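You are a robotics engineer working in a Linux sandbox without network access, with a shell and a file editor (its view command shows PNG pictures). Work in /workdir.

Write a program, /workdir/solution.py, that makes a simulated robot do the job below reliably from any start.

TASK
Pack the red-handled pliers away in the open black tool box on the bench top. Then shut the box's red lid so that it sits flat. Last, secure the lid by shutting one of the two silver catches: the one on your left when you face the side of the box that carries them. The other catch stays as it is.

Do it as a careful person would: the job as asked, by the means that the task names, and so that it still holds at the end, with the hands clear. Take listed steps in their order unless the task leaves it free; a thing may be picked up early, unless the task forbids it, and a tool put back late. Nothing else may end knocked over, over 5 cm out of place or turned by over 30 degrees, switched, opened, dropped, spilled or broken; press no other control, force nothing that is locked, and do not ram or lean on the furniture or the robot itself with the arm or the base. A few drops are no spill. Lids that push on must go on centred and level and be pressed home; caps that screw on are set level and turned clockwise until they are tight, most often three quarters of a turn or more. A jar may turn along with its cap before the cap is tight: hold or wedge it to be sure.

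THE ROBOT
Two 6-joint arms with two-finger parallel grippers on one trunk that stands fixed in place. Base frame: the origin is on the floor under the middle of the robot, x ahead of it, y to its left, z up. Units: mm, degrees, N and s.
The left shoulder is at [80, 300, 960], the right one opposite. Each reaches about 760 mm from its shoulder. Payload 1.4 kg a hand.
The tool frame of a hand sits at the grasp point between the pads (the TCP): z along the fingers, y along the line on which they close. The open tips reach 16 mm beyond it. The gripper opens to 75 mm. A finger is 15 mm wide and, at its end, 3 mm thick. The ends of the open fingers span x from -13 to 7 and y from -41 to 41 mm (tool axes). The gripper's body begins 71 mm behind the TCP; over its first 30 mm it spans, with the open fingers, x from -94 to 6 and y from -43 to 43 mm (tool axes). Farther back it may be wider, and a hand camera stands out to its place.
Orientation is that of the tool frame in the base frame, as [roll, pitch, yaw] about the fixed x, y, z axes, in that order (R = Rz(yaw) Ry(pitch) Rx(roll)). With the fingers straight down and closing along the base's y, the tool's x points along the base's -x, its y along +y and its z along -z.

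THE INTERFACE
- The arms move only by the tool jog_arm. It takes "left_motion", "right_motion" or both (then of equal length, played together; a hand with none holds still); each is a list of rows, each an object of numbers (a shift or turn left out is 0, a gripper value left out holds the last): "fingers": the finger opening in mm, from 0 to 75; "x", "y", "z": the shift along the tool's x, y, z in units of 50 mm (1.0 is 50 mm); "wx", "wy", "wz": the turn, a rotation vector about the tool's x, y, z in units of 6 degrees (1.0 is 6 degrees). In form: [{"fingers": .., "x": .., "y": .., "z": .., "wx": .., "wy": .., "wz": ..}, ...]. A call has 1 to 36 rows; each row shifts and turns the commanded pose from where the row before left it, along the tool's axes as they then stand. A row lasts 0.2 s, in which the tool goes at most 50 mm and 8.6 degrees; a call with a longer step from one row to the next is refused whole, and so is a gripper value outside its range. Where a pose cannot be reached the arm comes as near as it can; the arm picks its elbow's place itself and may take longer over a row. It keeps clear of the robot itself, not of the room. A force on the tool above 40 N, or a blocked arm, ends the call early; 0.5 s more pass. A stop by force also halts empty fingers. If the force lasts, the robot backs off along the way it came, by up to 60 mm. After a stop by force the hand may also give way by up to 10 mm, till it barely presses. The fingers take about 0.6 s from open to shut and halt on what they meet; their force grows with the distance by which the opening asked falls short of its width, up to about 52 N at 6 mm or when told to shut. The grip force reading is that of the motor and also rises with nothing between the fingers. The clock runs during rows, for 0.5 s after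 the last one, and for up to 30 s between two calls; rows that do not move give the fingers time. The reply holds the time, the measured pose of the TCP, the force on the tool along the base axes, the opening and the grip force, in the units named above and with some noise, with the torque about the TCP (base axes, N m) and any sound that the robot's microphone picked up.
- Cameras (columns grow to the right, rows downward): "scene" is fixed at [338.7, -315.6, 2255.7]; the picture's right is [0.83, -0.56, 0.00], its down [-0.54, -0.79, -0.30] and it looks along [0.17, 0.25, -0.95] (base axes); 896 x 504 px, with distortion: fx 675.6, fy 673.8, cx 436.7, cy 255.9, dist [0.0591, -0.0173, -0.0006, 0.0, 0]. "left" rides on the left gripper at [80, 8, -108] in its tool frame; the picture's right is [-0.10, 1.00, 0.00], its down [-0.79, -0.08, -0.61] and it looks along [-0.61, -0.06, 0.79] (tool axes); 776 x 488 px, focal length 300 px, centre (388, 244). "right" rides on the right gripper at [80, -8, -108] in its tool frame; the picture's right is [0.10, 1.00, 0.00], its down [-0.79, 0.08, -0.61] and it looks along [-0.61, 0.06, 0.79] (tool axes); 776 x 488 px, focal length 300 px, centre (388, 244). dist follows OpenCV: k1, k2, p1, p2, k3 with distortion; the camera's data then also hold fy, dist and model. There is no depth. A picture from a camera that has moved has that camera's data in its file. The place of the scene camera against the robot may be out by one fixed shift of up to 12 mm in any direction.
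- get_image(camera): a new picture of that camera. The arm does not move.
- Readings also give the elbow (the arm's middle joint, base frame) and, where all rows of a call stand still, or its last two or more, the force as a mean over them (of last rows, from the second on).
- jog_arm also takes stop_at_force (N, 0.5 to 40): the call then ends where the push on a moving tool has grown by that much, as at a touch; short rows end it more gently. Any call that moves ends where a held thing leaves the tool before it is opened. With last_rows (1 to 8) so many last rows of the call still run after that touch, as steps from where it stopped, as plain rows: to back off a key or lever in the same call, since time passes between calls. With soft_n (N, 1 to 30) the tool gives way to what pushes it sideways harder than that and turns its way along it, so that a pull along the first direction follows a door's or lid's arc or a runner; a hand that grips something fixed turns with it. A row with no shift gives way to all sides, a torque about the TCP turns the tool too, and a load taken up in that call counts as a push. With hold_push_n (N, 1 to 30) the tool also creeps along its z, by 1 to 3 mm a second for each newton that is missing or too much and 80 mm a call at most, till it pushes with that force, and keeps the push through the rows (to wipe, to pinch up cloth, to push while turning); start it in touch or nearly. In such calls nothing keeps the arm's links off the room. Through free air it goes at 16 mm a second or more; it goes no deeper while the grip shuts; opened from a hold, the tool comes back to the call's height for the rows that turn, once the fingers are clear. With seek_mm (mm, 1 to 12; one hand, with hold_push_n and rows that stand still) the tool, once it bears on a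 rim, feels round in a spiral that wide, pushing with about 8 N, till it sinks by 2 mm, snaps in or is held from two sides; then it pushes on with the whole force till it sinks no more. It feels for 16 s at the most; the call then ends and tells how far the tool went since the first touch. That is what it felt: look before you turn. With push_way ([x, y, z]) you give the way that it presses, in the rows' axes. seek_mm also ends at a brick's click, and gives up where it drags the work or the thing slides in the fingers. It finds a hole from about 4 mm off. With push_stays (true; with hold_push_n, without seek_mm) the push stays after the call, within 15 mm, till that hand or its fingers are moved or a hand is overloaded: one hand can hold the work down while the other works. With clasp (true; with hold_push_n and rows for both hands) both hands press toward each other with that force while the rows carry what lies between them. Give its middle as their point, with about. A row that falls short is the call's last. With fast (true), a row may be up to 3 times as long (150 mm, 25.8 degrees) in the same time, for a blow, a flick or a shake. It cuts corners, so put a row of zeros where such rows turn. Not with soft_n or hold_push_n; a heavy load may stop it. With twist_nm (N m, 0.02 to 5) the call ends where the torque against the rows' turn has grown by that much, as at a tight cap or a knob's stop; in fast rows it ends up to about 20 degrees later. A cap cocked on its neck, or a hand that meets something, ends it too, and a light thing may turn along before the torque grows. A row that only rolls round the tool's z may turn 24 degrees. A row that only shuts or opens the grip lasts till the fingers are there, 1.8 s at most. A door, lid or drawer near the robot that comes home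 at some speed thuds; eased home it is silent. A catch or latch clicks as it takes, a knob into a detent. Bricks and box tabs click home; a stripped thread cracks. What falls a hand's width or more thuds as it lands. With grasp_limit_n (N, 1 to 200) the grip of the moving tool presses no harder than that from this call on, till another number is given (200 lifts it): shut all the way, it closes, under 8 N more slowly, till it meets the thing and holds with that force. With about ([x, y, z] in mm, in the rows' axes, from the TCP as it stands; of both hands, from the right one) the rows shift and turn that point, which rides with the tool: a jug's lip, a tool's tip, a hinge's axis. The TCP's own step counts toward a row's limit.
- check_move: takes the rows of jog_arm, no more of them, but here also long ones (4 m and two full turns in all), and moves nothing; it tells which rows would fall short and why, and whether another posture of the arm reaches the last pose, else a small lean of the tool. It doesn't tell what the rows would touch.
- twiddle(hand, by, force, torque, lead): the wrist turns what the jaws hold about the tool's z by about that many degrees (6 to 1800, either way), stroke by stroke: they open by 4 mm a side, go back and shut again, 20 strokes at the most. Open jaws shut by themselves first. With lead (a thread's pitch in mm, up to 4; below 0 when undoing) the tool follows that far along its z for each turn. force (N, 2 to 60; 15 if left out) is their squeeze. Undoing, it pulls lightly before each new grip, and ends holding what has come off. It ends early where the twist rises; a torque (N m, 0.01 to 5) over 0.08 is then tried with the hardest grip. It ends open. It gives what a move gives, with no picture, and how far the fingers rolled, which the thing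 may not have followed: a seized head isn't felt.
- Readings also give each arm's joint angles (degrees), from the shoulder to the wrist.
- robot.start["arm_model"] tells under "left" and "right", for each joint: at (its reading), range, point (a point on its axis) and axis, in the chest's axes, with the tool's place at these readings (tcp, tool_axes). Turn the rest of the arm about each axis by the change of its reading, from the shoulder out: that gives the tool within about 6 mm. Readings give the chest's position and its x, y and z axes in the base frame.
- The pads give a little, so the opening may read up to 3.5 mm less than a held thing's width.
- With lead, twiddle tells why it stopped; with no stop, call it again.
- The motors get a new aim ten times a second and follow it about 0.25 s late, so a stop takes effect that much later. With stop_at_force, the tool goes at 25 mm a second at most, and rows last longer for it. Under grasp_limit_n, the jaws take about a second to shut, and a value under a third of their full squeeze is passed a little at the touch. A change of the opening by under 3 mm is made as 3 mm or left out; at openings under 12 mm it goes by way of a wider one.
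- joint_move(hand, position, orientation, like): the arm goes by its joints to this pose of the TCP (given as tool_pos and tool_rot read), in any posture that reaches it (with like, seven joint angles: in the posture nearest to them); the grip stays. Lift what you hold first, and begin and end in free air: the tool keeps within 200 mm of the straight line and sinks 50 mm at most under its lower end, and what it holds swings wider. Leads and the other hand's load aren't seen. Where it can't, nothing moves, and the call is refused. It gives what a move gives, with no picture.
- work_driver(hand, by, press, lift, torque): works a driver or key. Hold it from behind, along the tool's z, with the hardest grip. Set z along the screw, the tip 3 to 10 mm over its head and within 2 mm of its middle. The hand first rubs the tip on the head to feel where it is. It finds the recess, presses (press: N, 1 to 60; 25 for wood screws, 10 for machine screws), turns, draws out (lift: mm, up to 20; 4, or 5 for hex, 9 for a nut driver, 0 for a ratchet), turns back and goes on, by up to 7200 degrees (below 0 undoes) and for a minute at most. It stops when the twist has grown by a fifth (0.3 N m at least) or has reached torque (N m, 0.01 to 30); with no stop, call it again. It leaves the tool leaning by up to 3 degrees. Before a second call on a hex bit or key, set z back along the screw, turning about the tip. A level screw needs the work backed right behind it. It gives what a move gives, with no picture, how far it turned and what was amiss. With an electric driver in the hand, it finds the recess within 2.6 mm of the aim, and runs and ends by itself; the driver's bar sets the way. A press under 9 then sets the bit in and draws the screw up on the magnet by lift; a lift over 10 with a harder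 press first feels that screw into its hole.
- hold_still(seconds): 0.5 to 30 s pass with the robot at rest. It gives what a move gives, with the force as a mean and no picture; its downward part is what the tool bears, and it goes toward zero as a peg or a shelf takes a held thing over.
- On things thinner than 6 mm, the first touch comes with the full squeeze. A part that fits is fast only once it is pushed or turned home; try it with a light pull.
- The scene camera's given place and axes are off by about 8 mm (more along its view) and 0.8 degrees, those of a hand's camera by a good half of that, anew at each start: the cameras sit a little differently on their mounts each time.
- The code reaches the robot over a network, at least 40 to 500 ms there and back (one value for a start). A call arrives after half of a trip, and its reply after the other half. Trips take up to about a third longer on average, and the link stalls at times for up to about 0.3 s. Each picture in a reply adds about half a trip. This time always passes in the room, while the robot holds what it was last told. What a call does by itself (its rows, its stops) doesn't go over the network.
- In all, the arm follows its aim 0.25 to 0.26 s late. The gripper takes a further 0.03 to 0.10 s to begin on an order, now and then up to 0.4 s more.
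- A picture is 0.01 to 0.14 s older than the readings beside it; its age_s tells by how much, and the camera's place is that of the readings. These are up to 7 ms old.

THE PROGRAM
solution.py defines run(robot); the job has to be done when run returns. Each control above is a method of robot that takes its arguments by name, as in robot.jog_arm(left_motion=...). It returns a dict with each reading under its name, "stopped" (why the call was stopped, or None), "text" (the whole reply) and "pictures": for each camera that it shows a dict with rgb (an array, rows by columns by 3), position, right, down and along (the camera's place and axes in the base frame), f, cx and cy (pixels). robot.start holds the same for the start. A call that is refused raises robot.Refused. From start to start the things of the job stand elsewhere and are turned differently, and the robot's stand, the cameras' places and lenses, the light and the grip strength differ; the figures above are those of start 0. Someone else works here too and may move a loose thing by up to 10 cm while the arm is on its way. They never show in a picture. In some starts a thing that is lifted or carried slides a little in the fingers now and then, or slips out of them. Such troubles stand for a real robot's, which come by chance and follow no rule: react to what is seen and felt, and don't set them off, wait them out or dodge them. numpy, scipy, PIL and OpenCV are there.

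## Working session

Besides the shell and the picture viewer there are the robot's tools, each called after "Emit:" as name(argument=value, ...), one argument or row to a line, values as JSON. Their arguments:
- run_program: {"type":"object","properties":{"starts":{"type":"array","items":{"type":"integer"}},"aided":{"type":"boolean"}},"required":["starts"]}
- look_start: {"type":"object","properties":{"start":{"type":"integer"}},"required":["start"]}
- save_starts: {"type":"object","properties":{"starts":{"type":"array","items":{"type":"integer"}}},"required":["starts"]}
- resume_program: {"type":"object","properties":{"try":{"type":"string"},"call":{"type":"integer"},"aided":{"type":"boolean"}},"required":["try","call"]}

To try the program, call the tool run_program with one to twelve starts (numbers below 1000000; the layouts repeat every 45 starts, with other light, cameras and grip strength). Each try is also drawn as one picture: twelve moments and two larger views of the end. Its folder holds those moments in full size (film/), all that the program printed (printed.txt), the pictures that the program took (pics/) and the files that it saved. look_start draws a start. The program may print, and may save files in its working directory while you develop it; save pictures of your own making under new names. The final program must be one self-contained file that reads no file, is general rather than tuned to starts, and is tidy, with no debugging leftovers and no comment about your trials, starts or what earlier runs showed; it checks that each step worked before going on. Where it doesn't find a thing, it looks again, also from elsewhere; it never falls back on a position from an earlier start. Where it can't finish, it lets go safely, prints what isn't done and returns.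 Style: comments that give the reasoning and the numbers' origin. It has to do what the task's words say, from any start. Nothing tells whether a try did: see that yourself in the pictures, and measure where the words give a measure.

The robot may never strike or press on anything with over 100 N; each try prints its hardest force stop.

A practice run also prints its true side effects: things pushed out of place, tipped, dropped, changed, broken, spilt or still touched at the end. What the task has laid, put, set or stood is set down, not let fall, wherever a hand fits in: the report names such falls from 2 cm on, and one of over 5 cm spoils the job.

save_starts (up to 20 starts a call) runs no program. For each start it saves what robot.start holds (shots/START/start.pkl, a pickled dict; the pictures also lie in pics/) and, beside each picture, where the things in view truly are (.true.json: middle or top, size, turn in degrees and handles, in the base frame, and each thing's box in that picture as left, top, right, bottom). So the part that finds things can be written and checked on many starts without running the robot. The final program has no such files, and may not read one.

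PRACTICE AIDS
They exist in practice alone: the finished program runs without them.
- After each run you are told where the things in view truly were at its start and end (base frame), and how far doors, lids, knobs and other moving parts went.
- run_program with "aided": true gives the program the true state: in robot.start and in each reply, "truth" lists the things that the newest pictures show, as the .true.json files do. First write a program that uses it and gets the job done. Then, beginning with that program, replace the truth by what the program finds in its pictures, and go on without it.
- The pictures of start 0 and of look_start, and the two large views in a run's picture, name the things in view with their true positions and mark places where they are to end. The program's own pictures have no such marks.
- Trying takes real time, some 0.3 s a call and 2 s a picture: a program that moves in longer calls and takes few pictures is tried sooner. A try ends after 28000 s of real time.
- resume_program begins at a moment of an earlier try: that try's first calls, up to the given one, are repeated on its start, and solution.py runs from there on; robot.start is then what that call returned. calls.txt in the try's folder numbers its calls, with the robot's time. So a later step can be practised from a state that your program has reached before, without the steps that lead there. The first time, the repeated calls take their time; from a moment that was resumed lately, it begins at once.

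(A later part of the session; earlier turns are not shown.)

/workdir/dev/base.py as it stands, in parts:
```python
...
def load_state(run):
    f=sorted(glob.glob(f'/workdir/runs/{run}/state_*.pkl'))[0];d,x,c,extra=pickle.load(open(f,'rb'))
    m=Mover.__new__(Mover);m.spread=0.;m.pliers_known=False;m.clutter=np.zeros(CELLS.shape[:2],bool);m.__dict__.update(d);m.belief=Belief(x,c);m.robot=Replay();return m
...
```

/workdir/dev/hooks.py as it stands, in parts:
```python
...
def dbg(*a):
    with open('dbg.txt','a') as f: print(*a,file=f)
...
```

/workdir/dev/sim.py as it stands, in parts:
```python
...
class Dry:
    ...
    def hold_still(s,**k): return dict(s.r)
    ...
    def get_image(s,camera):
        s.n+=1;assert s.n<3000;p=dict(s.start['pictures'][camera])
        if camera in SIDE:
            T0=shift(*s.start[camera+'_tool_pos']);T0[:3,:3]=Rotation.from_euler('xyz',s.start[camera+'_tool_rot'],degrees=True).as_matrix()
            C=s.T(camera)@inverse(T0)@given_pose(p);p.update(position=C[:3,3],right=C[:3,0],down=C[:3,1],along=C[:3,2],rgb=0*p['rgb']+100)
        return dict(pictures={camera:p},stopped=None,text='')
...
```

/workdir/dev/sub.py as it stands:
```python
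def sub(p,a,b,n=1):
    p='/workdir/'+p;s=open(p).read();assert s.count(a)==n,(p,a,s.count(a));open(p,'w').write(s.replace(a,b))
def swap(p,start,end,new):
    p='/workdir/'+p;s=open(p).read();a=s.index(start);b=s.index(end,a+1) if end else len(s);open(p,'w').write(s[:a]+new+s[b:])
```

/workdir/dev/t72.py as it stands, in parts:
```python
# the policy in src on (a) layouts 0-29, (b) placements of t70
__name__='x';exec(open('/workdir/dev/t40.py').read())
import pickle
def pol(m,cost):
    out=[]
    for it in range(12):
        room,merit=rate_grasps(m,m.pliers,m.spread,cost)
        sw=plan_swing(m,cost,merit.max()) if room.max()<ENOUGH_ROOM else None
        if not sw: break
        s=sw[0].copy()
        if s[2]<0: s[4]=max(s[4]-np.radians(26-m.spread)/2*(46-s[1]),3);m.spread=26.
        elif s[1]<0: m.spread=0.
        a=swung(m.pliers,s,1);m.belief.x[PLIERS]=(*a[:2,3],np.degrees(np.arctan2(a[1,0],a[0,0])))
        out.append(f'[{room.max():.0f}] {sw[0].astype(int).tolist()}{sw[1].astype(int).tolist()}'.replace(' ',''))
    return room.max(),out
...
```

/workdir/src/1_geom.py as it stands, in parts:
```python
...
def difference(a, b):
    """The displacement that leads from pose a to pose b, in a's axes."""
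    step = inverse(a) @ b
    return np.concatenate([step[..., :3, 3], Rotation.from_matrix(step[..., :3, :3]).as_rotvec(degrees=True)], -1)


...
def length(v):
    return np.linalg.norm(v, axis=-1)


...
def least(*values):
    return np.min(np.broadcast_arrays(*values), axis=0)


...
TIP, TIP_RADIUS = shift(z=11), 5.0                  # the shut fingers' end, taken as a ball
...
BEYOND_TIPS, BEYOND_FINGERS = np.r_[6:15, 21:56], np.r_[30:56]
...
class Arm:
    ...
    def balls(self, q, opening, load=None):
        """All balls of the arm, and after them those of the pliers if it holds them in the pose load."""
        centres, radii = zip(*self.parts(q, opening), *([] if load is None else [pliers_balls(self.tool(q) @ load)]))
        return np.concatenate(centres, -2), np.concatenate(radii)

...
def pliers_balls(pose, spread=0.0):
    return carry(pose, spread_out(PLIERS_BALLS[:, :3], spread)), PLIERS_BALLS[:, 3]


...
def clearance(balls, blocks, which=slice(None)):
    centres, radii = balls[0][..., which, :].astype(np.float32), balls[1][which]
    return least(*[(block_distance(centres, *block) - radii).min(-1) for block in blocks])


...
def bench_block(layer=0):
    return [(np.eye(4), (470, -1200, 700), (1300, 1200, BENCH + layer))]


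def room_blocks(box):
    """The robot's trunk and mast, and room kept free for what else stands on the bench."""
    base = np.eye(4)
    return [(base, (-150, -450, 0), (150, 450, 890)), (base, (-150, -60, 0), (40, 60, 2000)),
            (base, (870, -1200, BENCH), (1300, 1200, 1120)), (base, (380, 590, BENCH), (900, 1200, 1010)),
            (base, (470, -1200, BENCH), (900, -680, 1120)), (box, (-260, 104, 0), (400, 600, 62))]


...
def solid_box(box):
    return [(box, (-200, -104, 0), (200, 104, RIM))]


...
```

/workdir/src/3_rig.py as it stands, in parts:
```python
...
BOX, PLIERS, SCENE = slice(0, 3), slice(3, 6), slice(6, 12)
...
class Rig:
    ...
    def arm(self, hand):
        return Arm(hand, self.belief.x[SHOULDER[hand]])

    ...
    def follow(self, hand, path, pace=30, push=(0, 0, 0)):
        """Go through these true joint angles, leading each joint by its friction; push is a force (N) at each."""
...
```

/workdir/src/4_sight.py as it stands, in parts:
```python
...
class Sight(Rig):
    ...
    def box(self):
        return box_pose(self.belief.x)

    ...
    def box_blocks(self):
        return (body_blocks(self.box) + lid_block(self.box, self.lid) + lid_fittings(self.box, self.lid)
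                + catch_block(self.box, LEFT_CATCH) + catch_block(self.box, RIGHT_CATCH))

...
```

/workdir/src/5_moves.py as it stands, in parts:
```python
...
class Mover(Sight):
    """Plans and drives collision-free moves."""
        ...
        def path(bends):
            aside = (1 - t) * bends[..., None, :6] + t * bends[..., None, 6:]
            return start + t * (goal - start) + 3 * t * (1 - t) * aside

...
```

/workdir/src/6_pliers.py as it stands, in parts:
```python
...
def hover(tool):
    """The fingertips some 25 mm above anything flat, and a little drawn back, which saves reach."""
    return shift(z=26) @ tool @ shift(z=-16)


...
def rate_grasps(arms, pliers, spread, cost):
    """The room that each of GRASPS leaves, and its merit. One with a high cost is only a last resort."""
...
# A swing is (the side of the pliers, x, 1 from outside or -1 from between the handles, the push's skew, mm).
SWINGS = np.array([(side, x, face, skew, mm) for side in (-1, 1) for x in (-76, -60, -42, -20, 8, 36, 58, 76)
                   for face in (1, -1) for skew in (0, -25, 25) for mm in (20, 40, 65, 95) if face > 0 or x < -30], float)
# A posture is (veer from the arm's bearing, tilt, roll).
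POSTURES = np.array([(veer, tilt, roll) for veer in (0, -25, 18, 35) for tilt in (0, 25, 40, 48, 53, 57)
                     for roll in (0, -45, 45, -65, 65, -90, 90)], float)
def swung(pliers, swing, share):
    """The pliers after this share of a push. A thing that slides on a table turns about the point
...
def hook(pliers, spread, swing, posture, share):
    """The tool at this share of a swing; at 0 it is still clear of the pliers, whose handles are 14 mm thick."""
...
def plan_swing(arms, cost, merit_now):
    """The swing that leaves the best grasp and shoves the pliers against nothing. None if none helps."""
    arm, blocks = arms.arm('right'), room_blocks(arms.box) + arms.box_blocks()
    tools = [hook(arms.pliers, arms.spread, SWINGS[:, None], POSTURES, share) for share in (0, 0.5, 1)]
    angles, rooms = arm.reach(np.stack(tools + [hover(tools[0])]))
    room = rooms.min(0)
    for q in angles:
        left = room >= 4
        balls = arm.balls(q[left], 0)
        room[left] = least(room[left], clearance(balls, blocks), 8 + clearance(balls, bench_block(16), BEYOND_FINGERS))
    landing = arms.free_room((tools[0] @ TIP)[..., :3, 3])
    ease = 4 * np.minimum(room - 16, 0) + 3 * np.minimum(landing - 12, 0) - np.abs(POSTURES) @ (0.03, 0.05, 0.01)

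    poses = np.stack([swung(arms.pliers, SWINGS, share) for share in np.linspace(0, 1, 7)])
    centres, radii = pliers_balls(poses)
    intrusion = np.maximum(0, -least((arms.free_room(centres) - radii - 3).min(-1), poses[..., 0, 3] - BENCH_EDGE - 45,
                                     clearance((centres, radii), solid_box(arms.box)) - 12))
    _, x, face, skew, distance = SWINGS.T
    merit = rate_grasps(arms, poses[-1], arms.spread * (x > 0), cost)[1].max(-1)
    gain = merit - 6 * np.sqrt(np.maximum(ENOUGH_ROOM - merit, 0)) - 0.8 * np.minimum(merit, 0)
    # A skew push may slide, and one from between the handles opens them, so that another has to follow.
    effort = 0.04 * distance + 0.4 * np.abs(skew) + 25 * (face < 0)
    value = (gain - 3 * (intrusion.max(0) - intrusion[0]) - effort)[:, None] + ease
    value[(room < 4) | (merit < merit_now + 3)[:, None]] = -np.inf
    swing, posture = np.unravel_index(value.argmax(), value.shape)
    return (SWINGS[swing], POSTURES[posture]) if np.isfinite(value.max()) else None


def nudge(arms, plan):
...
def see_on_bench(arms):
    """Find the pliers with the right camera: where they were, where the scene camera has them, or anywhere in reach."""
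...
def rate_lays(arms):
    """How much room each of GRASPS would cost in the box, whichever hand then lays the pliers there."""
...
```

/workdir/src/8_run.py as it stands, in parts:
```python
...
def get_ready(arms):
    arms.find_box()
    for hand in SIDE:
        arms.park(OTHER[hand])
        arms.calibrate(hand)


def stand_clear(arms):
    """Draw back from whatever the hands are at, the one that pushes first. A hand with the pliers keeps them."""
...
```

```bash
cd /workdir && cat > /tmp/ed2.py <<'EOF'
import sys;sys.path.insert(0,'/workdir/dev')
from sub import *
P='src/6_pliers.py'
swap(P,"SWINGS = np.array([(side","# A posture is",'''SWINGS = np.array([(side, x, face, skew, mm) for side in (-1, 1) for x in (-77, -64, -44, -22, 8, 36, 60, 76)
                   for face in (1, -1) if face > 0 or x < -30 for skew in (0, -25, 25) for mm in (20, 40, 65, 95)])
''')
sub(P,'''    # A skew push may slide, and one from between the handles opens them, so that another has to follow.
    effort = 0.04 * distance + 0.4 * np.abs(skew) + 25 * (face < 0)
''','''    # A push may slide off if it is skew or near an end. One from between the handles opens them, so another follows.
    effort = 0.04 * distance + 0.4 * np.abs(skew) + 12 * (np.abs(x) > 70) + 25 * (face < 0)
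''')
EOF
python3 /tmp/ed2.py; awk 'length>120' src/*.py; cat build.sh; cat dev/x60.py; cat > dev/x70.py <<'EOF'
# physical check of skew and inner pushes
def run(robot):
    global SWINGS
    arms=Mover(robot);get_ready(arms);cost=rate_lays(arms);ALL=SWINGS.copy();rng=np.random.default_rng(int(arms.box[1,3])%1000)
    for it in range(9):
        if not see_on_bench(arms): break
        if it: dbg('RESULT seen',difference(before,arms.pliers)[[0,1,5]],'spread',round(arms.spread),'| model',difference(before,want)[[0,1,5]])
        if it==8: break
        after=swung(arms.pliers,ALL,1);far=length(after[:,:2,3]-(60,-300))
        kind=(ALL[:,2]<0) if it%2==0 else (ALL[:,2]>0)&(ALL[:,3]!=0)
        ok=kind&(far>610)&(far<700)&(clearance(pliers_balls(after),solid_box(arms.box))>50)&(after[:,1,3]>-430)&(ALL[:,4]>=40)
        plan=None
        for i in rng.permutation(np.flatnonzero(ok))[:60]:
            SWINGS=ALL[i:i+1];plan=plan_swing(arms,cost,-1e9)
            if plan: break
        if not plan: dbg('RESULT none');before=want=arms.pliers;continue
        before,want=arms.pliers,swung(arms.pliers,plan[0],1)
        dbg('RESULT try',plan[0],plan[1],'at',arms.belief.x[PLIERS],'spread',round(arms.spread))
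        nudge(arms,plan)
    stand_clear(arms)
EOF
./build.sh dev dev/x70.py && timeout 500 python3 dev/sim.py 10 2>&1 | tail -5
```

```text
#!/bin/bash
# ./build.sh -> final solution.py ; ./build.sh dev [script] [state.pkl] -> with dev hooks
cd /workdir
cat src/*.py > solution.py
if [ "$1" = dev ]; then cat dev/hooks.py $2 >> solution.py; fi
if [ -n "$3" ]; then echo "_STATE='$(base64 -w0 $3)'" >> solution.py; fi
python3 -m py_compile solution.py && rm -rf __pycache__ && wc -l solution.py
def run(robot):
    arms,_=resume(Mover,robot);arms.reading=robot.start
    for h in SIDE: arms.lose_aim(h)
    for _ in range(3):
        if not attempt(arms,pack_pliers): break
        attempt(arms,stand_clear);attempt(arms,Mover.survey)
    snap(arms,'scene')
2007 solution.py
10 dry ok 17.3
log hash a628ef9534ef25642e61510d14e2fcdc
```

Emit:
run_program(
  starts=[100,107,117,119],
  aided=true,
)

```text
start 100: the program ran to its end; ended at 315 s after 113 calls; force stops 0; side effects: none; picture: runs/051_start100/film.png
truly, at the start (base frame, mm): pliers middle [708.0, -305.0, 868.0], turned -65.0 degrees; tool box top [710.0, 127.0, 863.0], turned 0.0 degrees; tool box lid middle [710.0, 302.0, 1078.0], turned to 105.0 degrees (shut 0.0, open 105.0); tool box left catch middle [598.0, -16.0, 939.0], turned to 90.0 degrees (shut 0.0, open 90.0); oily hose clamp middle [680.0, -476.0, 866.0], turned 0.0 degrees; rubber mallet middle [650.0, 450.0, 889.0], turned -80.0 degrees; oily hose clamp middle [680.0, -606.0, 866.0], turned 0.0 degrees; tool box middle [710.0, 127.0, 921.0], turned 0.0 degrees
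truly, at the end (base frame, mm): pliers middle [734.0, -209.0, 868.0], turned -49.0 degrees; tool box top [710.0, 127.0, 863.0], turned 0.0 degrees; tool box lid middle [710.0, 302.0, 1078.0], turned to 105.0 degrees (shut 0.0, open 105.0); tool box left catch middle [598.0, -16.0, 939.0], turned to 90.0 degrees (shut 0.0, open 90.0); rubber mallet middle [650.0, 450.0, 889.0], turned -80.0 degrees
truly, parts that move: tool box lid turns from 0 (shut) to 105 (open) degrees: 105 at the start, 105 to 105 on the way, 105 at the end; tool box left catch turns from 0 (shut) to 90 (open) degrees: 90 at the start, 90 to 90 on the way, 90 at the end; tool box right catch turns from 0 (shut) to 90 (open) degrees: 90 at the start, 90 to 90 on the way, 90 at the end; ultrasonic bath timer knob turns from 0 (shut) to 270 (open) degrees: 0 at the start, 0 to 0 on the way, 0 at the end; ultrasonic bath power button slides from 0 (shut) to 2 (open) mm: -0 at the start, -0 to -0 on the way, -0 at the end

start 107: the program ran to its end; ended at 316 s after 122 calls; force stops 0; side effects: none; picture: runs/051_start107/film.png
truly, at the start (base frame, mm): pliers middle [745.0, -241.0, 868.0], turned 46.0 degrees; tool box top [694.0, 160.0, 863.0], turned -17.0 degrees; tool box lid middle [746.0, 328.0, 1078.0], turned to 105.0 degrees (shut 0.0, open 105.0); tool box left catch middle [545.0, 57.0, 939.0], turned to 90.0 degrees (shut 0.0, open 90.0); oily hose clamp middle [680.0, -376.0, 866.0], turned 0.0 degrees; rubber mallet middle [650.0, 550.0, 889.0], turned -80.0 degrees; tool box middle [694.0, 160.0, 921.0], turned -17.0 degrees; oily hose clamp middle [680.0, -506.0, 866.0], turned 0.0 degrees
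truly, at the end (base frame, mm): pliers middle [736.0, -191.0, 868.0], turned 110.0 degrees; tool box top [694.0, 160.0, 863.0], turned -17.0 degrees; tool box lid middle [746.0, 328.0, 1078.0], turned to 105.0 degrees (shut 0.0, open 105.0); tool box left catch middle [545.0, 57.0, 939.0], turned to 90.0 degrees (shut 0.0, open 90.0); oily hose clamp middle [680.0, -376.0, 866.0], turned 0.0 degrees; rubber mallet middle [650.0, 550.0, 889.0], turned -80.0 degrees
truly, parts that move: tool box lid turns from 0 (shut) to 105 (open) degrees: 105 at the start, 105 to 105 on the way, 105 at the end; tool box left catch turns from 0 (shut) to 90 (open) degrees: 90 at the start, 90 to 90 on the way, 90 at the end; tool box right catch turns from 0 (shut) to 90 (open) degrees: 90 at the start, 90 to 90 on the way, 90 at the end; spray bottle trigger turns from 0 (shut) to 20 (open) degrees: -0 at the start, -0 to -0 on the way, -0 at the end; ultrasonic bath timer knob turns from 0 (shut) to 270 (open) degrees: 0 at the start, 0 to 0 on the way, 0 at the end; ultrasonic bath power button slides from 0 (shut) to 2 (open) mm: -0 at the start, -0 to -0 on the way, -0 at the end

start 117: the program ran to its end; ended at 316 s after 117 calls; force stops 1, the hardest at 40 N; side effects: none; picture: runs/051_start117/film.png
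truly, at the start (base frame, mm): pliers middle [684.0, -181.0, 868.0], turned -75.0 degrees; tool box top [685.0, 169.0, 863.0], turned -8.0 degrees; tool box lid middle [710.0, 343.0, 1078.0], turned to 105.0 degrees (shut 0.0, open 105.0); tool box left catch middle [554.0, 43.0, 939.0], turned to 90.0 degrees (shut 0.0, open 90.0); oily hose clamp middle [630.0, -426.0, 866.0], turned 0.0 degrees; rubber mallet middle [600.0, 500.0, 889.0], turned -80.0 degrees; oily hose clamp middle [630.0, -556.0, 866.0], turned 0.0 degrees; tool box middle [685.0, 169.0, 921.0], turned -8.0 degrees
truly, at the end (base frame, mm): pliers middle [701.0, -129.0, 868.0], turned 146.0 degrees; tool box top [685.0, 169.0, 863.0], turned -8.0 degrees; tool box lid middle [710.0, 343.0, 1078.0], turned to 105.0 degrees (shut 0.0, open 105.0); tool box left catch middle [554.0, 43.0, 939.0], turned to 90.0 degrees (shut 0.0, open 90.0); rubber mallet middle [600.0, 500.0, 889.0], turned -80.0 degrees; oily hose clamp middle [630.0, -426.0, 866.0], turned 0.0 degrees; oily hose clamp middle [630.0, -556.0, 866.0], turned 0.0 degrees; tool box middle [685.0, 169.0, 921.0], turned -8.0 degrees
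truly, parts that move: tool box lid turns from 0 (shut) to 105 (open) degrees: 105 at the start, 105 to 105 on the way, 105 at the end; tool box left catch turns from 0 (shut) to 90 (open) degrees: 90 at the start, 90 to 90 on the way, 90 at the end; tool box right catch turns from 0 (shut) to 90 (open) degrees: 90 at the start, 90 to 90 on the way, 90 at the end; ultrasonic bath timer knob turns from 0 (shut) to 270 (open) degrees: 0 at the start, 0 to 0 on the way, 0 at the end; ultrasonic bath power button slides from 0 (shut) to 2 (open) mm: -0 at the start, -0 to -0 on the way, -0 at the end

start 119: the program ran to its end; ended at 295 s after 120 calls; force stops 0; side effects: none; picture: runs/051_start119/film.png
truly, at the start (base frame, mm): pliers middle [671.0, -328.0, 868.0], turned 69.0 degrees; tool box top [706.0, 47.0, 863.0], turned -31.0 degrees; tool box lid middle [796.0, 198.0, 1078.0], turned to 105.0 degrees (shut 0.0, open 105.0); tool box left catch middle [537.0, -19.0, 939.0], turned to 90.0 degrees (shut 0.0, open 90.0); rubber mallet middle [650.0, 450.0, 889.0], turned -80.0 degrees; oily hose clamp middle [680.0, -476.0, 866.0], turned 0.0 degrees; tool box right catch middle [729.0, -133.0, 939.0], turned to 90.0 degrees (shut 0.0, open 90.0); tool box middle [706.0, 47.0, 921.0], turned -31.0 degrees; oily hose clamp middle [680.0, -606.0, 866.0], turned 0.0 degrees
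truly, at the end (base frame, mm): pliers middle [676.0, -324.0, 868.0], turned -34.0 degrees; tool box top [706.0, 47.0, 863.0], turned -31.0 degrees; tool box lid middle [796.0, 198.0, 1078.0], turned to 105.0 degrees (shut 0.0, open 105.0); tool box left catch middle [537.0, -19.0, 939.0], turned to 90.0 degrees (shut 0.0, open 90.0); rubber mallet middle [650.0, 450.0, 889.0], turned -80.0 degrees
truly, parts that move: tool box lid turns from 0 (shut) to 105 (open) degrees: 105 at the start, 105 to 105 on the way, 105 at the end; tool box left catch turns from 0 (shut) to 90 (open) degrees: 90 at the start, 90 to 90 on the way, 90 at the end; tool box right catch turns from 0 (shut) to 90 (open) degrees: 90 at the start, 90 to 90 on the way, 90 at the end; ultrasonic bath timer knob turns from 0 (shut) to 270 (open) degrees: 0 at the start, 0 to 0 on the way, 0 at the end; ultrasonic bath power button slides from 0 (shut) to 2 (open) mm: -0 at the start, -0 to -0 on the way, -0 at the end; spray bottle trigger turns from 0 (shut) to 20 (open) degrees: -0 at the start, -0 to -0 on the way, -0 at the end
```

```bash
cd /workdir && for r in 100 107 117 119; do echo == $r; grep -h "RESULT\|STOP\|TROUBLE" runs/051_start$r/dbg.txt | sed -e 's/  */ /g' -e 's/RESULT//' | cut -c1-150; done
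```

```text
== 100
 try [ -1 -64 -1 25 95] [ 0. 40. 0.] at [ 719.3 -296.5 295.9] spread 0
 seen [ 10.6 -19.2 32.4] spread 24 | model [ 24.6 -25.9 48.1]
 try [-1 76 1 25 40] [ 0. 48. -90.] at [ 706.7 -314.3 -31.7] spread 24
 seen [-2. 5.1 42. ] spread 17 | model [-9.5 10.7 20.7]
 try [ 1 -64 -1 0 65] [ 0. 25. 65.] at [ 707.7 -309. 10.2] spread 17
 seen [ -1. 13.1 -31.3] spread 25 | model [ 7.4 25.2 -32.7]
 try [ -1 76 1 -25 40] [ 18. 48. -90.] at [ 704.3 -296.3 -21. ] spread 25
 seen [ 2.5 6.6 32.5] spread 13 | model [ 4.5 11.5 21.2]
 try [ 1 -44 -1 25 95] [ 0. 40. 0.] at [ 709.1 -291. 11.5] spread 13
 seen [ -2.5 43.3 -41.9] spread 25 | model [ 0.9 62.9 -45.6]
 try [ -1 -44 1 -25 40] [ 0. 40. 0.] at [ 698. -249.1 -30.4] spread 25
 seen [ 10.9 23.1 -18.4] spread 0 | model [ 14.2 23.1 -19.2]
 try [ -1 -64 -1 25 40] [ 0. 40. 0.] at [ 719.1 -234.7 -48.8] spread 0
 seen [ 2.8 -8.4 8.5] spread 12 | model [ 7.6 -13.4 20.3]
 try [ -1 -22 1 25 65] [ 0. 40. 0.] at [ 714.6 -242.3 -40.3] spread 12
 seen [-2. 56.6 -8.6] spread 0 | model [ -3.7 45.4 -34.4]
== 107
 try [ -1 -44 -1 25 40] [ 0. 48. -45.] at [ 736.6 -235.3 45.8] spread 1
 seen [-2.2 -3.9 7.4] spread 19 | model [ 10.6 -17.4 21.8]
 try [ -1 -22 1 25 65] [ 0. 48. -90.] at [ 737.8 -239.7 53.2] spread 19
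 seen [-10.7 45.1 -16. ] spread 1 | model [ -3.7 45.4 -34.4]
 try [ 1 -44 -1 25 40] [ 0. 40. 0.] at [ 695.3 -221.3 37.2] spread 1
 seen [-10.3 10.2 -13.7] spread 14 | model [ -5.8 26.5 -19.2]
 try [ -1 36 1 -25 95] [ 0. 40. -65.] at [ 681. -219.4 23.5] spread 14
 seen [ 4.5 24.5 74.3] spread 0 | model [ 6.4 64. 44.2]
 try [ -1 -64 -1 0 40] [ 0. 40. -65.] at [ 675.3 -195.1 97.8] spread 0
 seen [ 2. -3.2 5.7] spread 13 | model [ 2.8 -16. 20.2]
 try [ 1 -44 1 -25 65] [ 0. 40. -65.] at [ 678.2 -192.7 103.5] spread 13
 seen [-12.3 -41.8 34.5] spread 2 | model [ -1.6 -32.8 35.4]
 try [ 1 -44 -1 -25 40] [ 0. 48. -65.] at [ 721.8 -194.9 138. ] spread 2
 seen [ 3.3 3.6 -15.5] spread 18 | model [ 10.6 17.4 -21.8]
 try [ 1 76 1 25 40] [ 0. 40. -65.] at [ 716.9 -195.3 122.5] spread 18
 seen [ 1.6 -10.1 -24. ] spread 23 | model [ 4.5 -11.5 -21.2]
== 117
 try [ 1 -64 -1 0 95] [ 18. 48. -90.] at [ 673.4 -183.1 284.8] spread 0
 seen [ -0.9 17.1 -42.6] spread 26 | model [ 15.3 34.5 -47.9]
 try [-1 76 1 25 65] [ 0. 40. -45.] at [ 689.6 -177.8 -117.8] spread 26
 seen [-7.9 9.5 40.5] spread 1 | model [-17.1 15.4 33.7]
 try [ -1 -44 -1 25 65] [ 0. 40. -65.] at [ 701.7 -175.3 -77.3] spread 1
 seen [ 9.3 -16.5 24.2] spread 24 | model [ 20.3 -25.8 35.4]
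 try [ -1 -77 1 -25 95] [ 0. 48. -45.] at [ 687.7 -187.9 -53.1] spread 24
 seen [ 7.3 21.4 -58.5] spread 0 | model [ 24.7 27.4 -44. ]
 try [ 1 -64 -1 -25 40] [ 0. 53. -90.] at [ 709.2 -180.9 -111.5] spread 0
 seen [ -5.4 3.1 -17.4] spread 20 | model [ 7.6 13.4 -20.3]
 try [ 1 8 1 -25 40] [ 0. 48. -65.] at [ 714.1 -177. -129. ] spread 20
 seen [ -3.6 -24.3 6.7] spread 1 | model [-13.1 -37.2 9.1]
 try [ 1 -44 -1 25 65] [ 0. 53. -90.] at [ 697.5 -159. -122.3] spread 1
 #99 ['right'] STOP/TEXT stopped in row 6 (right hand): the force on the tool passed its limit at 40 N (the readings are from after the stop); the com
 seen [ -7.9 15.6 -24.3] spread 26 | model [ -4.9 43.4 -31.2]
 try [ 1 36 1 25 95] [ 0. 40. -45.] at [ 714.9 -160.6 -146.6] spread 26
 seen [ 19.1 -20.4 -68.5] spread 0 | model [ 6.4 -64. -44.2]
== 119
 try [ -1 -77 -1 25 40] [ 0. 40. 0.] at [ 662.4 -325.6 69.4] spread 0
 seen [ 3.3 -8.5 11. ] spread 14 | model [ 6.1 -11.4 19. ]
 try [ 1 60 1 -25 95] [ 0. 48. -45.] at [ 671.5 -325.5 80.4] spread 14
 seen [-11. -26.4 -62. ] spread 16 | model [-38.5 -28.5 -48.6]
 try [ 1 -77 -1 0 65] [ 0. 25. 0.] at [ 695.6 -340.7 18.4] spread 16
 seen [ -9.5 9. -33.1] spread 25 | model [ 5.8 21. -30.8]
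 try [ -1 -22 1 25 95] [ 0. 40. 0.] at [ 683.8 -335.2 -14.7] spread 25
 seen [ 8.5 60.8 -39.6] spread 0 | model [ 3.8 65.3 -50.3]
 try [ -1 -64 -1 25 40] [ 0. 40. 0.] at [ 707.5 -278.5 305.7] spread 0
 seen [ 1.4 -5.5 8.9] spread 18 | model [ 7.6 -13.4 20.3]
 try [ 1 8 1 25 40] [ 0. 48. 65.] at [ 703.8 -282.8 -45.4] spread 18
 seen [ 11.9 -26.2 -5.3] spread 1 | model [ 14.6 -35.1 -6.4]
 try [ -1 -64 -1 0 95] [ 0. 40. 0.] at [ 693.5 -309.7 -50.7] spread 1
 seen [ 1.5 -23.1 34.3] spread 26 | model [ 15.3 -34.5 47.9]
 try [ -1 -64 1 -25 40] [ 0. 25. 0.] at [ 676.6 -325.5 -16.4] spread 26
 seen [ 6.3 8.4 -17.9] spread 0 | model [ 9.9 16.8 -19.4]
```

```bash
cd /workdir && grep -n -B8 -A8 "#99 " runs/051_start117/dbg.txt | sed -e 's/  */ /g' | cut -c1-260 | head -40
```

```text
126- KEPT 92
127-== nudge #92 [ 1 -44 -1 25 65] [ 0. 53. -90.]
128- #93 grip right (0,) {} -> 0.0 41.6
129- #94 t=254 r to [ 700.5 -127.6 907.2] err [0.8 1.9 3.6] dq [ 0.2 -0. -0.5 0.1 0.5 0. ] F [-6.3, -3.1, -0.1] w 0.0 
130- #95 settle 1x err [ 1. -0.9 1.7]
131- #96 t=258 r to [ 712.8 -124.3 871.6] err [1.8 0.1 6.7] dq [ 0. -0.2 -1. 0.8 0.4 -0. ] F [-13.0, -4.2, 2.5] w 0.0 
132- #97 t=260 r to [ 714.6 -124.1 878.3] err [ 0.1 -0.1 -1.2] dq [-0. 0.3 -0.6 0.7 -0.1 0.2] F [-7.1, -2.0, 2.3] w 0.0 ('push', [0.0, 0.0, -2.0])
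133- #98 t=264 r to [ 771.9 -169.1 877.1] err [ 7.7 18.7 53.4] dq [ 1.2 -1.9 -3.4 -0.7 -0.2 -0.2] F [-11.5, 2.0, 8.8] w 0.0 ('push', [1.0, -1.0, -2.0])
134: #99 ['right'] STOP/TEXT stopped in row 6 (right hand): the force on the tool passed its limit at 40 N (the readings are from after the stop); the commanded pose is now the measured one []
135: #99 t=266 r to [ 779.5 -150.5 930.5] err [-12.2 -0.3 -67.5] dq [ 0.1 3.7 2.2 1.5 -0.4 -0.4] F [14.3, 4.0, -1.4] w 0.0 
136- #100 t=268 r to [ 755.4 -154.5 898.9] err [ 1.7 0.3 16.5] dq [ 0. -1.5 0.6 -0.7 0.1 0.1] F [10.3, 2.8, 0.2] w 0.0 
137- #101 truth pliers@[706, -135, 868]/-132.0/1 x lid=105.0 catch=90.0 ol box@[685, 169, 921]/-8.0/0
138- #102 fix_aim right True
139- #103 t=277 r to [ 658.3 -234.1 993.5] err [ 0.5 -1.2 0.9] dq [-0.1 0. -0.3 0.1 0.3 -0.3] F [-5.7, 0.7, -1.2] w 0.0 
140- #104 look right False (0, 0, array([0., 0., 0., 0., 0., 0., 0.])) tries 1 box [675.3 166.7 -8.7] tcp-in-box moved [0. 0. 0.] [0.6 0.2 0.1 3.5 2.1 0.2] [ 2.3 -2.1 -1.6]
141- #104 pliers True (70, 83) tries 1 [ 714.9 -160.6 -146.6] 26 [([706.0, -135.0, 868.0], -132.0)]
142-RESULT seen [ -7.9 15.6 -24.3] spread 26 | model [ -4.9 43.4 -31.2]
143-RESULT try [ 1 36 1 25 95] [ 0. 40. -45.] at [ 714.9 -160.6 -146.6] spread 26
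```

```bash
cd /workdir && sed -n 94,101p runs/051_start117/calls.txt; cat > solution.py <<'EOF'
def run(robot):
    print(robot.start['text'])
    robot.get_image(camera='scene');robot.get_image(camera='right')
    print(robot.hold_still(seconds=1)['text'])
EOF
```

```text
94 254.3 s jog_arm
95 256.0 s jog_arm
96 258.3 s jog_arm
97 260.4 s jog_arm
98 263.9 s jog_arm
99 265.6 s jog_arm
100 268.0 s jog_arm
101 268.2 s get_image
```

Emit:
resume_program(
  try="051_start117",
  call=98,
  aided=true,
)

```text
start 117: the program ran to its end; ended at 266 s after 3 calls; force stops 1, the hardest at 40 N; side effects: none; picture: runs/052_start117/film.png
truly, at the start (base frame, mm): pliers middle [684.0, -181.0, 868.0], turned -75.0 degrees; tool box top [685.0, 169.0, 863.0], turned -8.0 degrees; tool box lid middle [710.0, 343.0, 1078.0], turned to 105.0 degrees (shut 0.0, open 105.0); tool box left catch middle [554.0, 43.0, 939.0], turned to 90.0 degrees (shut 0.0, open 90.0); oily hose clamp middle [630.0, -426.0, 866.0], turned 0.0 degrees; rubber mallet middle [600.0, 500.0, 889.0], turned -80.0 degrees; oily hose clamp middle [630.0, -556.0, 866.0], turned 0.0 degrees; tool box middle [685.0, 169.0, 921.0], turned -8.0 degrees
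truly, at the end (base frame, mm): pliers middle [706.0, -136.0, 868.0], turned -132.0 degrees; tool box top [685.0, 169.0, 863.0], turned -8.0 degrees; tool box lid middle [710.0, 343.0, 1078.0], turned to 105.0 degrees (shut 0.0, open 105.0); tool box left catch middle [554.0, 43.0, 939.0], turned to 90.0 degrees (shut 0.0, open 90.0); tool box right catch middle [775.0, 12.0, 939.0], turned to 90.0 degrees (shut 0.0, open 90.0); oily hose clamp middle [630.0, -426.0, 866.0], turned 0.0 degrees; tool box middle [685.0, 169.0, 921.0], turned -8.0 degrees; solenoid valve middle [979.0, 122.0, 891.0], turned -91.0 degrees; oil can middle [1100.0, -180.0, 953.0], turned -90.0 degrees; rubber mallet middle [600.0, 500.0, 889.0], turned -80.0 degrees; solenoid valve middle [1030.0, 123.0, 891.0], turned -90.0 degrees; solenoid valve middle [1079.0, 121.0, 891.0], turned -90.0 degrees; parts tray middle [1030.0, 200.0, 870.0], turned -90.0 degrees; ultrasonic bath middle [1002.0, -520.0, 950.0], turned -90.0 degrees; solenoid valve middle [982.0, 248.0, 891.0], turned -89.0 degrees
truly, parts that move: tool box lid turns from 0 (shut) to 105 (open) degrees: 105 at the start, 105 to 105 on the way, 105 at the end; tool box left catch turns from 0 (shut) to 90 (open) degrees: 90 at the start, 90 to 90 on the way, 90 at the end; tool box right catch turns from 0 (shut) to 90 (open) degrees: 90 at the start, 90 to 90 on the way, 90 at the end
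clock: 263.9
left_tool_pos: [295.5, 343.2, 1010.9]
left_tool_rot: [178.3, 13.9, -169.2]
left_wrist_force: [-0.3, 0.7, 0.0]
left_moment: [0.0, -0.05, -0.03]
left_width: 75.1
left_grip_force: 0.1
left_joint angles: [-9.2, -9.9, 0.0, 105.8, 70.3, 92.0, 1.5]
left_elbow: [35.0, 295.8, 1219.9]
right_tool_pos: [785.7, -147.5, 948.3]
right_tool_rot: [-117.0, 0.5, -72.1]
right_wrist_force: [-12.4, 1.0, 8.6]
right_moment: [0.02, 0.24, -0.1]
right_width: 0.0
right_grip_force: 41.8
right_joint angles: [14.5, 73.8, 0.0, 24.4, 18.9, 86.8, -91.1]
right_elbow: [324.8, -230.9, 1034.1]
right joints allow a turn about the tool's z of: [0.0, -20.0]
chest position: [-0.3, 0.1, 959.9]
chest axes: [[1.0, 0.0, 0.0004], [0.0, 1.0, -0.0001], [-0.0004, 0.0001, 1.0]]
clock: 265.8
left_tool_pos: [295.5, 343.4, 1010.8]
left_tool_rot: [178.3, 13.9, -169.1]
left_wrist_force: [1.3, -0.2, 0.3]
left_mean force: [0.14, -0.05, 0.21]
left_moment: [-0.02, -0.06, 0.0]
left_width: 75.1
left_grip_force: 0.1
left_joint angles: [-9.3, -9.9, 0.0, 105.8, 70.3, 92.0, 1.5]
left_elbow: [35.0, 295.8, 1219.9]
right_tool_pos: [772.7, -148.0, 874.0]
right_tool_rot: [-125.1, 1.1, -71.6]
right_wrist_force: [16.1, 3.9, -2.7]
right_mean force: [-27.67, -3.08, 3.69]
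right_moment: [-0.04, 0.14, 0.04]
right_width: 0.0
right_grip_force: 41.9
right_joint angles: [14.7, 76.5, 0.0, 29.2, 19.4, 86.3, -91.3]
right_elbow: [328.2, -230.0, 1021.0]
chest position: [0.0, -0.0, 959.9]
chest axes: [[1.0, 0.0, 0.0], [0.0, 1.0, 0.0], [0.0, 0.0, 1.0]]
stops so far: 1, the hardest at 40 N
stopped (right hand): the force on the tool passed its limit at 40 N (the readings are from after the stop); the commanded pose is now the measured one
```

```bash
cd /workdir && python3 - <<'EOF'
import re
s=open('dev/t72.py').read()
s=s.replace("        s=sw[0].copy()\n","        s=sw[0].copy();R=[length((hook(m.pliers,m.spread,*sw,h)@TIP)[:2,3]-(60,-300)) for h in (0.1,1)]\n        if R[1]-R[0]>15: out.append('OUT%.0f>%.0f'%tuple(R))\n")
open('dev/t72.py','w').write(s)
EOF
(timeout 560 python3 dev/t72.py 1 > /tmp/t72_1.txt 2>&1 &); timeout 560 python3 dev/t72.py 2 > /tmp/t72_2.txt 2>&1; sleep 15; tail -qn1 /tmp/t72_?.txt; grep -h "FAIL\|OUT" /tmp/t72_?.txt | cut -c1-170
```

```text
66 4 [ 817 -243   55] 0 was -493/0 ROOM 16  10 [-493][1,-64,-1,25,95][0,57,65] [-121][-1,-44,1,25,40][18,48,-90] [-71][-1,-44,-1,-25,20][18,48,-65] [-77][-1,-44,-1,-25,20][0,48,-45]
fails 8 time 157.17038416862488 swings 110
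1 24 [ 777 -505   88] 0 was -663/0 ROOM -663 FAIL 0 
5 1 [670 -11 -27] 0 was -30/2 ROOM 20  7 OUT704>722 [-185][-1,60,1,25,40][0,57,65] [-15][-1,36,1,0,20][0,57,65] [-11][-1,-64,-1,-25,95][-25,57,65]
14 4 [ 791 -266   97] 3 was -634/1 ROOM -605 FAIL 4 OUT712>730 [-712][1,-64,1,0,20][18,53,-90] OUT719>734 [-636][1,-22,1,25,20][18,53,-90]
23 8 [ 812 -220 -111] 0 was -523/0 ROOM -523 FAIL 0 
26 1 [754  -7  29] 0 was -187/0 ROOM -123 FAIL 12 [-187][-1,-64,1,25,20][0,53,65] [-176][-1,-64,-1,-25,20][0,48,65] [-174][-1,-64,-1,-25,20][0,48,65] [-163][-1,-64,1,25,2
31 2 [ 715 -190   27] 22 was -9/2 ROOM -8 FAIL 2 [-39][-1,-77,1,0,20][35,48,90] [-12][-1,-44,1,0,20][35,48,90]
45 23 [ 696 -202  149] 22 was 24/2 ROOM -10 FAIL 2 OUT663>679 [-12][1,-44,1,25,40][35,48,-65]
59 23 [ 821 -200  195] 0 was -218/0 ROOM -189 FAIL 2 [-218][1,60,1,25,20][18,53,-65] [-206][1,60,1,25,20][35,53,-65]
64 15 [ 697 -152 -188] 0 was -15/0 ROOM -15 FAIL 0 
9 24 [ 808 -450   59] 0 was -714/0 ROOM -714 FAIL 0 
28 24 [ 815 -486   63] 0 was -816/0 ROOM -816 FAIL 0 
29 7 [ 806 -361  108] 20 was -551/0 ROOM -551 FAIL 0 
30 23 [ 797 -304  107] 0 was -578/0 ROOM -548 FAIL 1 [-578][1,-22,1,25,20][18,53,-90]
32 24 [ 711 -492  103] 3 was 14/3 ROOM 14  2 OUT685>732 [-208][1,-44,1,25,95][18,53,-90]
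34 7 [ 796 -224  105] 14 was -709/0 ROOM -612 FAIL 2 OUT717>735 [-709][1,-22,1,-25,20][18,53,-90]
38 2 [ 688 -223   -9] 5 was -15/0 ROOM 27  5 OUT554>581 [-15][-1,-77,-1,0,95][0,57,65] [-50][1,-77,1,0,40][18,48,90] OUT663>692
45 1 [702   0  -9] 0 was -135/0 ROOM -135 FAIL 0 
56 6 [573 -97 -42] 5 was 25/2 ROOM 13  2 OUT586>639 [-11][-1,76,1,0,95][35,48,90]
61 23 [ 831 -216  182] 24 was -253/1 ROOM -241 FAIL 1 [-257][1,60,1,25,20][18,53,-65]
64 17 [ 802 -204  112] 17 was -657/0 ROOM -657 FAIL 0 
```

```bash
cd /workdir && cat > /tmp/ed3.py <<'EOF'
import sys;sys.path.insert(0,'/workdir/dev')
from sub import *
P='src/6_pliers.py'
sub(P,'''    room = rooms.min(0)
    for q in angles:
''','''    # A stroke away from the robot keeps some reach in hand, as an arm near its full stretch would vault over its tips.
    room = np.minimum(rooms.min(0), arm.reach(hook(arms.pliers, arms.spread, SWINGS[:, None], POSTURES, 1.2))[1])
    for q in angles:
''')
EOF
python3 /tmp/ed3.py; awk 'length>120' src/*.py
cat > dev/t73.py <<'EOF'
__name__='x';exec(open('/workdir/dev/t40.py').read())
m=load_state('050_start68');m.belief.x[PLIERS]=(797,-233,136.6);m.spread=26.
cost=rate_lays(m);room,merit=rate_grasps(m,m.pliers,m.spread,cost);print(room.max(),merit.max());t=time.time();print(plan_swing(m,cost,merit.max()),time.time()-t)
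arms=m;arm, blocks = arms.arm('right'), room_blocks(arms.box) + arms.box_blocks()
tools = [hook(arms.pliers, arms.spread, SWINGS[:, None], POSTURES, share) for share in (0, 0.5, 1)]
angles, rooms = arm.reach(np.stack(tools + [hover(tools[0])]))
reach=rooms.min(0);cl=np.full(reach.shape,-99.);be=cl.copy();k=reach>-40
b=[arm.balls(q[k],0) for q in angles];cl[k]=least(*[clearance(x,blocks) for x in b]);be[k]=least(*[8+clearance(x,bench_block(16),BEYOND_FINGERS) for x in b])
tot=least(reach,cl,be);mer=rate_grasps(arms,swung(arms.pliers,SWINGS,1),arms.spread*(SWINGS[:,1]>0),cost)[1].max(-1)
for i in np.argsort(-tot.max(1))[:40]:
    j=tot[i].argmax();print(SWINGS[i],POSTURES[j],'reach %.0f cl %.0f bench %.0f merit %.0f'%(reach[i,j],cl[i,j],be[i,j],mer[i]))
EOF
python3 dev/t73.py
```

```text
-289.0842340658696 -293.4842340658696
None 1.1246564388275146
[ 1  8  1 25 20] [ 18.  53. -65.] reach 15 cl 12 bench 14 merit -373
[ 1  8  1  0 20] [ 18.  53. -90.] reach 35 cl 11 bench 9 merit -352
[  1   8   1 -25  20] [ 18.  53. -90.] reach 21 cl 14 bench 9 merit -325
[ 1 36  1 25 20] [ 35.  57. -65.] reach 43 cl 14 bench 8 merit -433
[ 1 36  1  0 20] [ 35.  57. -65.] reach 20 cl 14 bench 8 merit -443
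[  1  60   1 -25  20] [ 35.  57. -65.] reach 67 cl 8 bench 8 merit -449
[ 1 60  1  0 20] [ 35.  57. -65.] reach 71 cl 4 bench 8 merit -448
[  1  36   1 -25  20] [ 35.  57. -65.] reach 3 cl 15 bench 8 merit -433
[  1 -22   1  25  20] [ 0. 57. 90.] reach 3 cl 5 bench 2 merit -269
[  1 -22   1   0  20] [ 18.  57. -90.] reach 5 cl 5 bench 2 merit -256
[ 1 60  1 25 20] [ 35.  57. -45.] reach 44 cl 2 bench 2 merit -439
[ 1  8  1  0 40] [ 18.  57. -90.] reach 24 cl -2 bench 2 merit -412
[ 1 36  1 25 40] [-25.  53.  90.] reach 18 cl -3 bench 9 merit -598
[  1  76   1 -25  20] [ 35.  57. -45.] reach 52 cl -3 bench 2 merit -438
[-1 36  1 25 95] [ 0. 57. 90.] reach 8 cl -4 bench 2 merit -86
[  1 -22   1  25  40] [ 18.  57. -90.] reach -5 cl 3 bench 2 merit -247
[ 1 36  1  0 40] [ 35.  57. -90.] reach -5 cl 3 bench 2 merit -612
[-1 36  1 25 20] [-25.  57.  90.] reach 18 cl -5 bench 2 merit -199
[-1 36  1  0 20] [-25.  57.  90.] reach 18 cl -5 bench 2 merit -169
[-1 36  1  0 40] [-25.  57.  90.] reach 18 cl -5 bench 2 merit -75
[ -1  36   1 -25  20] [-25.  57.  90.] reach 18 cl -5 bench 2 merit -157
[-1 36  1 25 40] [-25.  57.  90.] reach 18 cl -5 bench 2 merit -130
[  1  60   1 -25  40] [ 35.  57. -90.] reach -5 cl 1 bench 2 merit -623
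[-1 60  1 25 95] [ 0. 57. 65.] reach 16 cl -5 bench 8 merit -129
[-1 76  1  0 20] [ 0. 53. 90.] reach 51 cl -5 bench 9 merit -181
[ -1  76   1 -25  20] [ 0. 53. 90.] reach 51 cl -5 bench 9 merit -176
[-1 76  1 25 20] [ 0. 53. 90.] reach 51 cl -5 bench 9 merit -191
[-1 76  1 25 65] [ 0. 53. 90.] reach 51 cl -5 bench 9 merit -101
[-1 76  1  0 40] [ 0. 53. 90.] reach 51 cl -5 bench 9 merit -106
[ -1  76   1 -25  40] [ 0. 53. 90.] reach 51 cl -5 bench 9 merit -90
[-1 60  1  0 95] [ 0. 57. 65.] reach 16 cl -6 bench 8 merit -49
[ 1 76  1 25 20] [ 35.  57. -90.] reach -6 cl -5 bench 2 merit -428
[ 1 76  1  0 20] [ 35.  57. -90.] reach -6 cl -3 bench 2 merit -435
[-1 36  1  0 65] [-25.  57.  90.] reach 18 cl -6 bench 2 merit -7
[ 1  8  1 25 40] [ 18.  57. -65.] reach 32 cl -6 bench 8 merit -460
[  1 -22   1 -25  20] [ 18.  57. -90.] reach -6 cl 5 bench 2 merit -252
[-1 36  1  0 95] [-25.  57.  90.] reach 18 cl -7 bench 2 merit 3
[ 1 60  1  0 40] [ 35.  57. -90.] reach -5 cl -7 bench 2 merit -628
[  1  36   1 -25  40] [-25.  57.  90.] reach 19 cl -7 bench 2 merit -581
[ -1  36   1 -25  65] [ 0. 57. 90.] reach 8 cl -8 bench 2 merit -12
```

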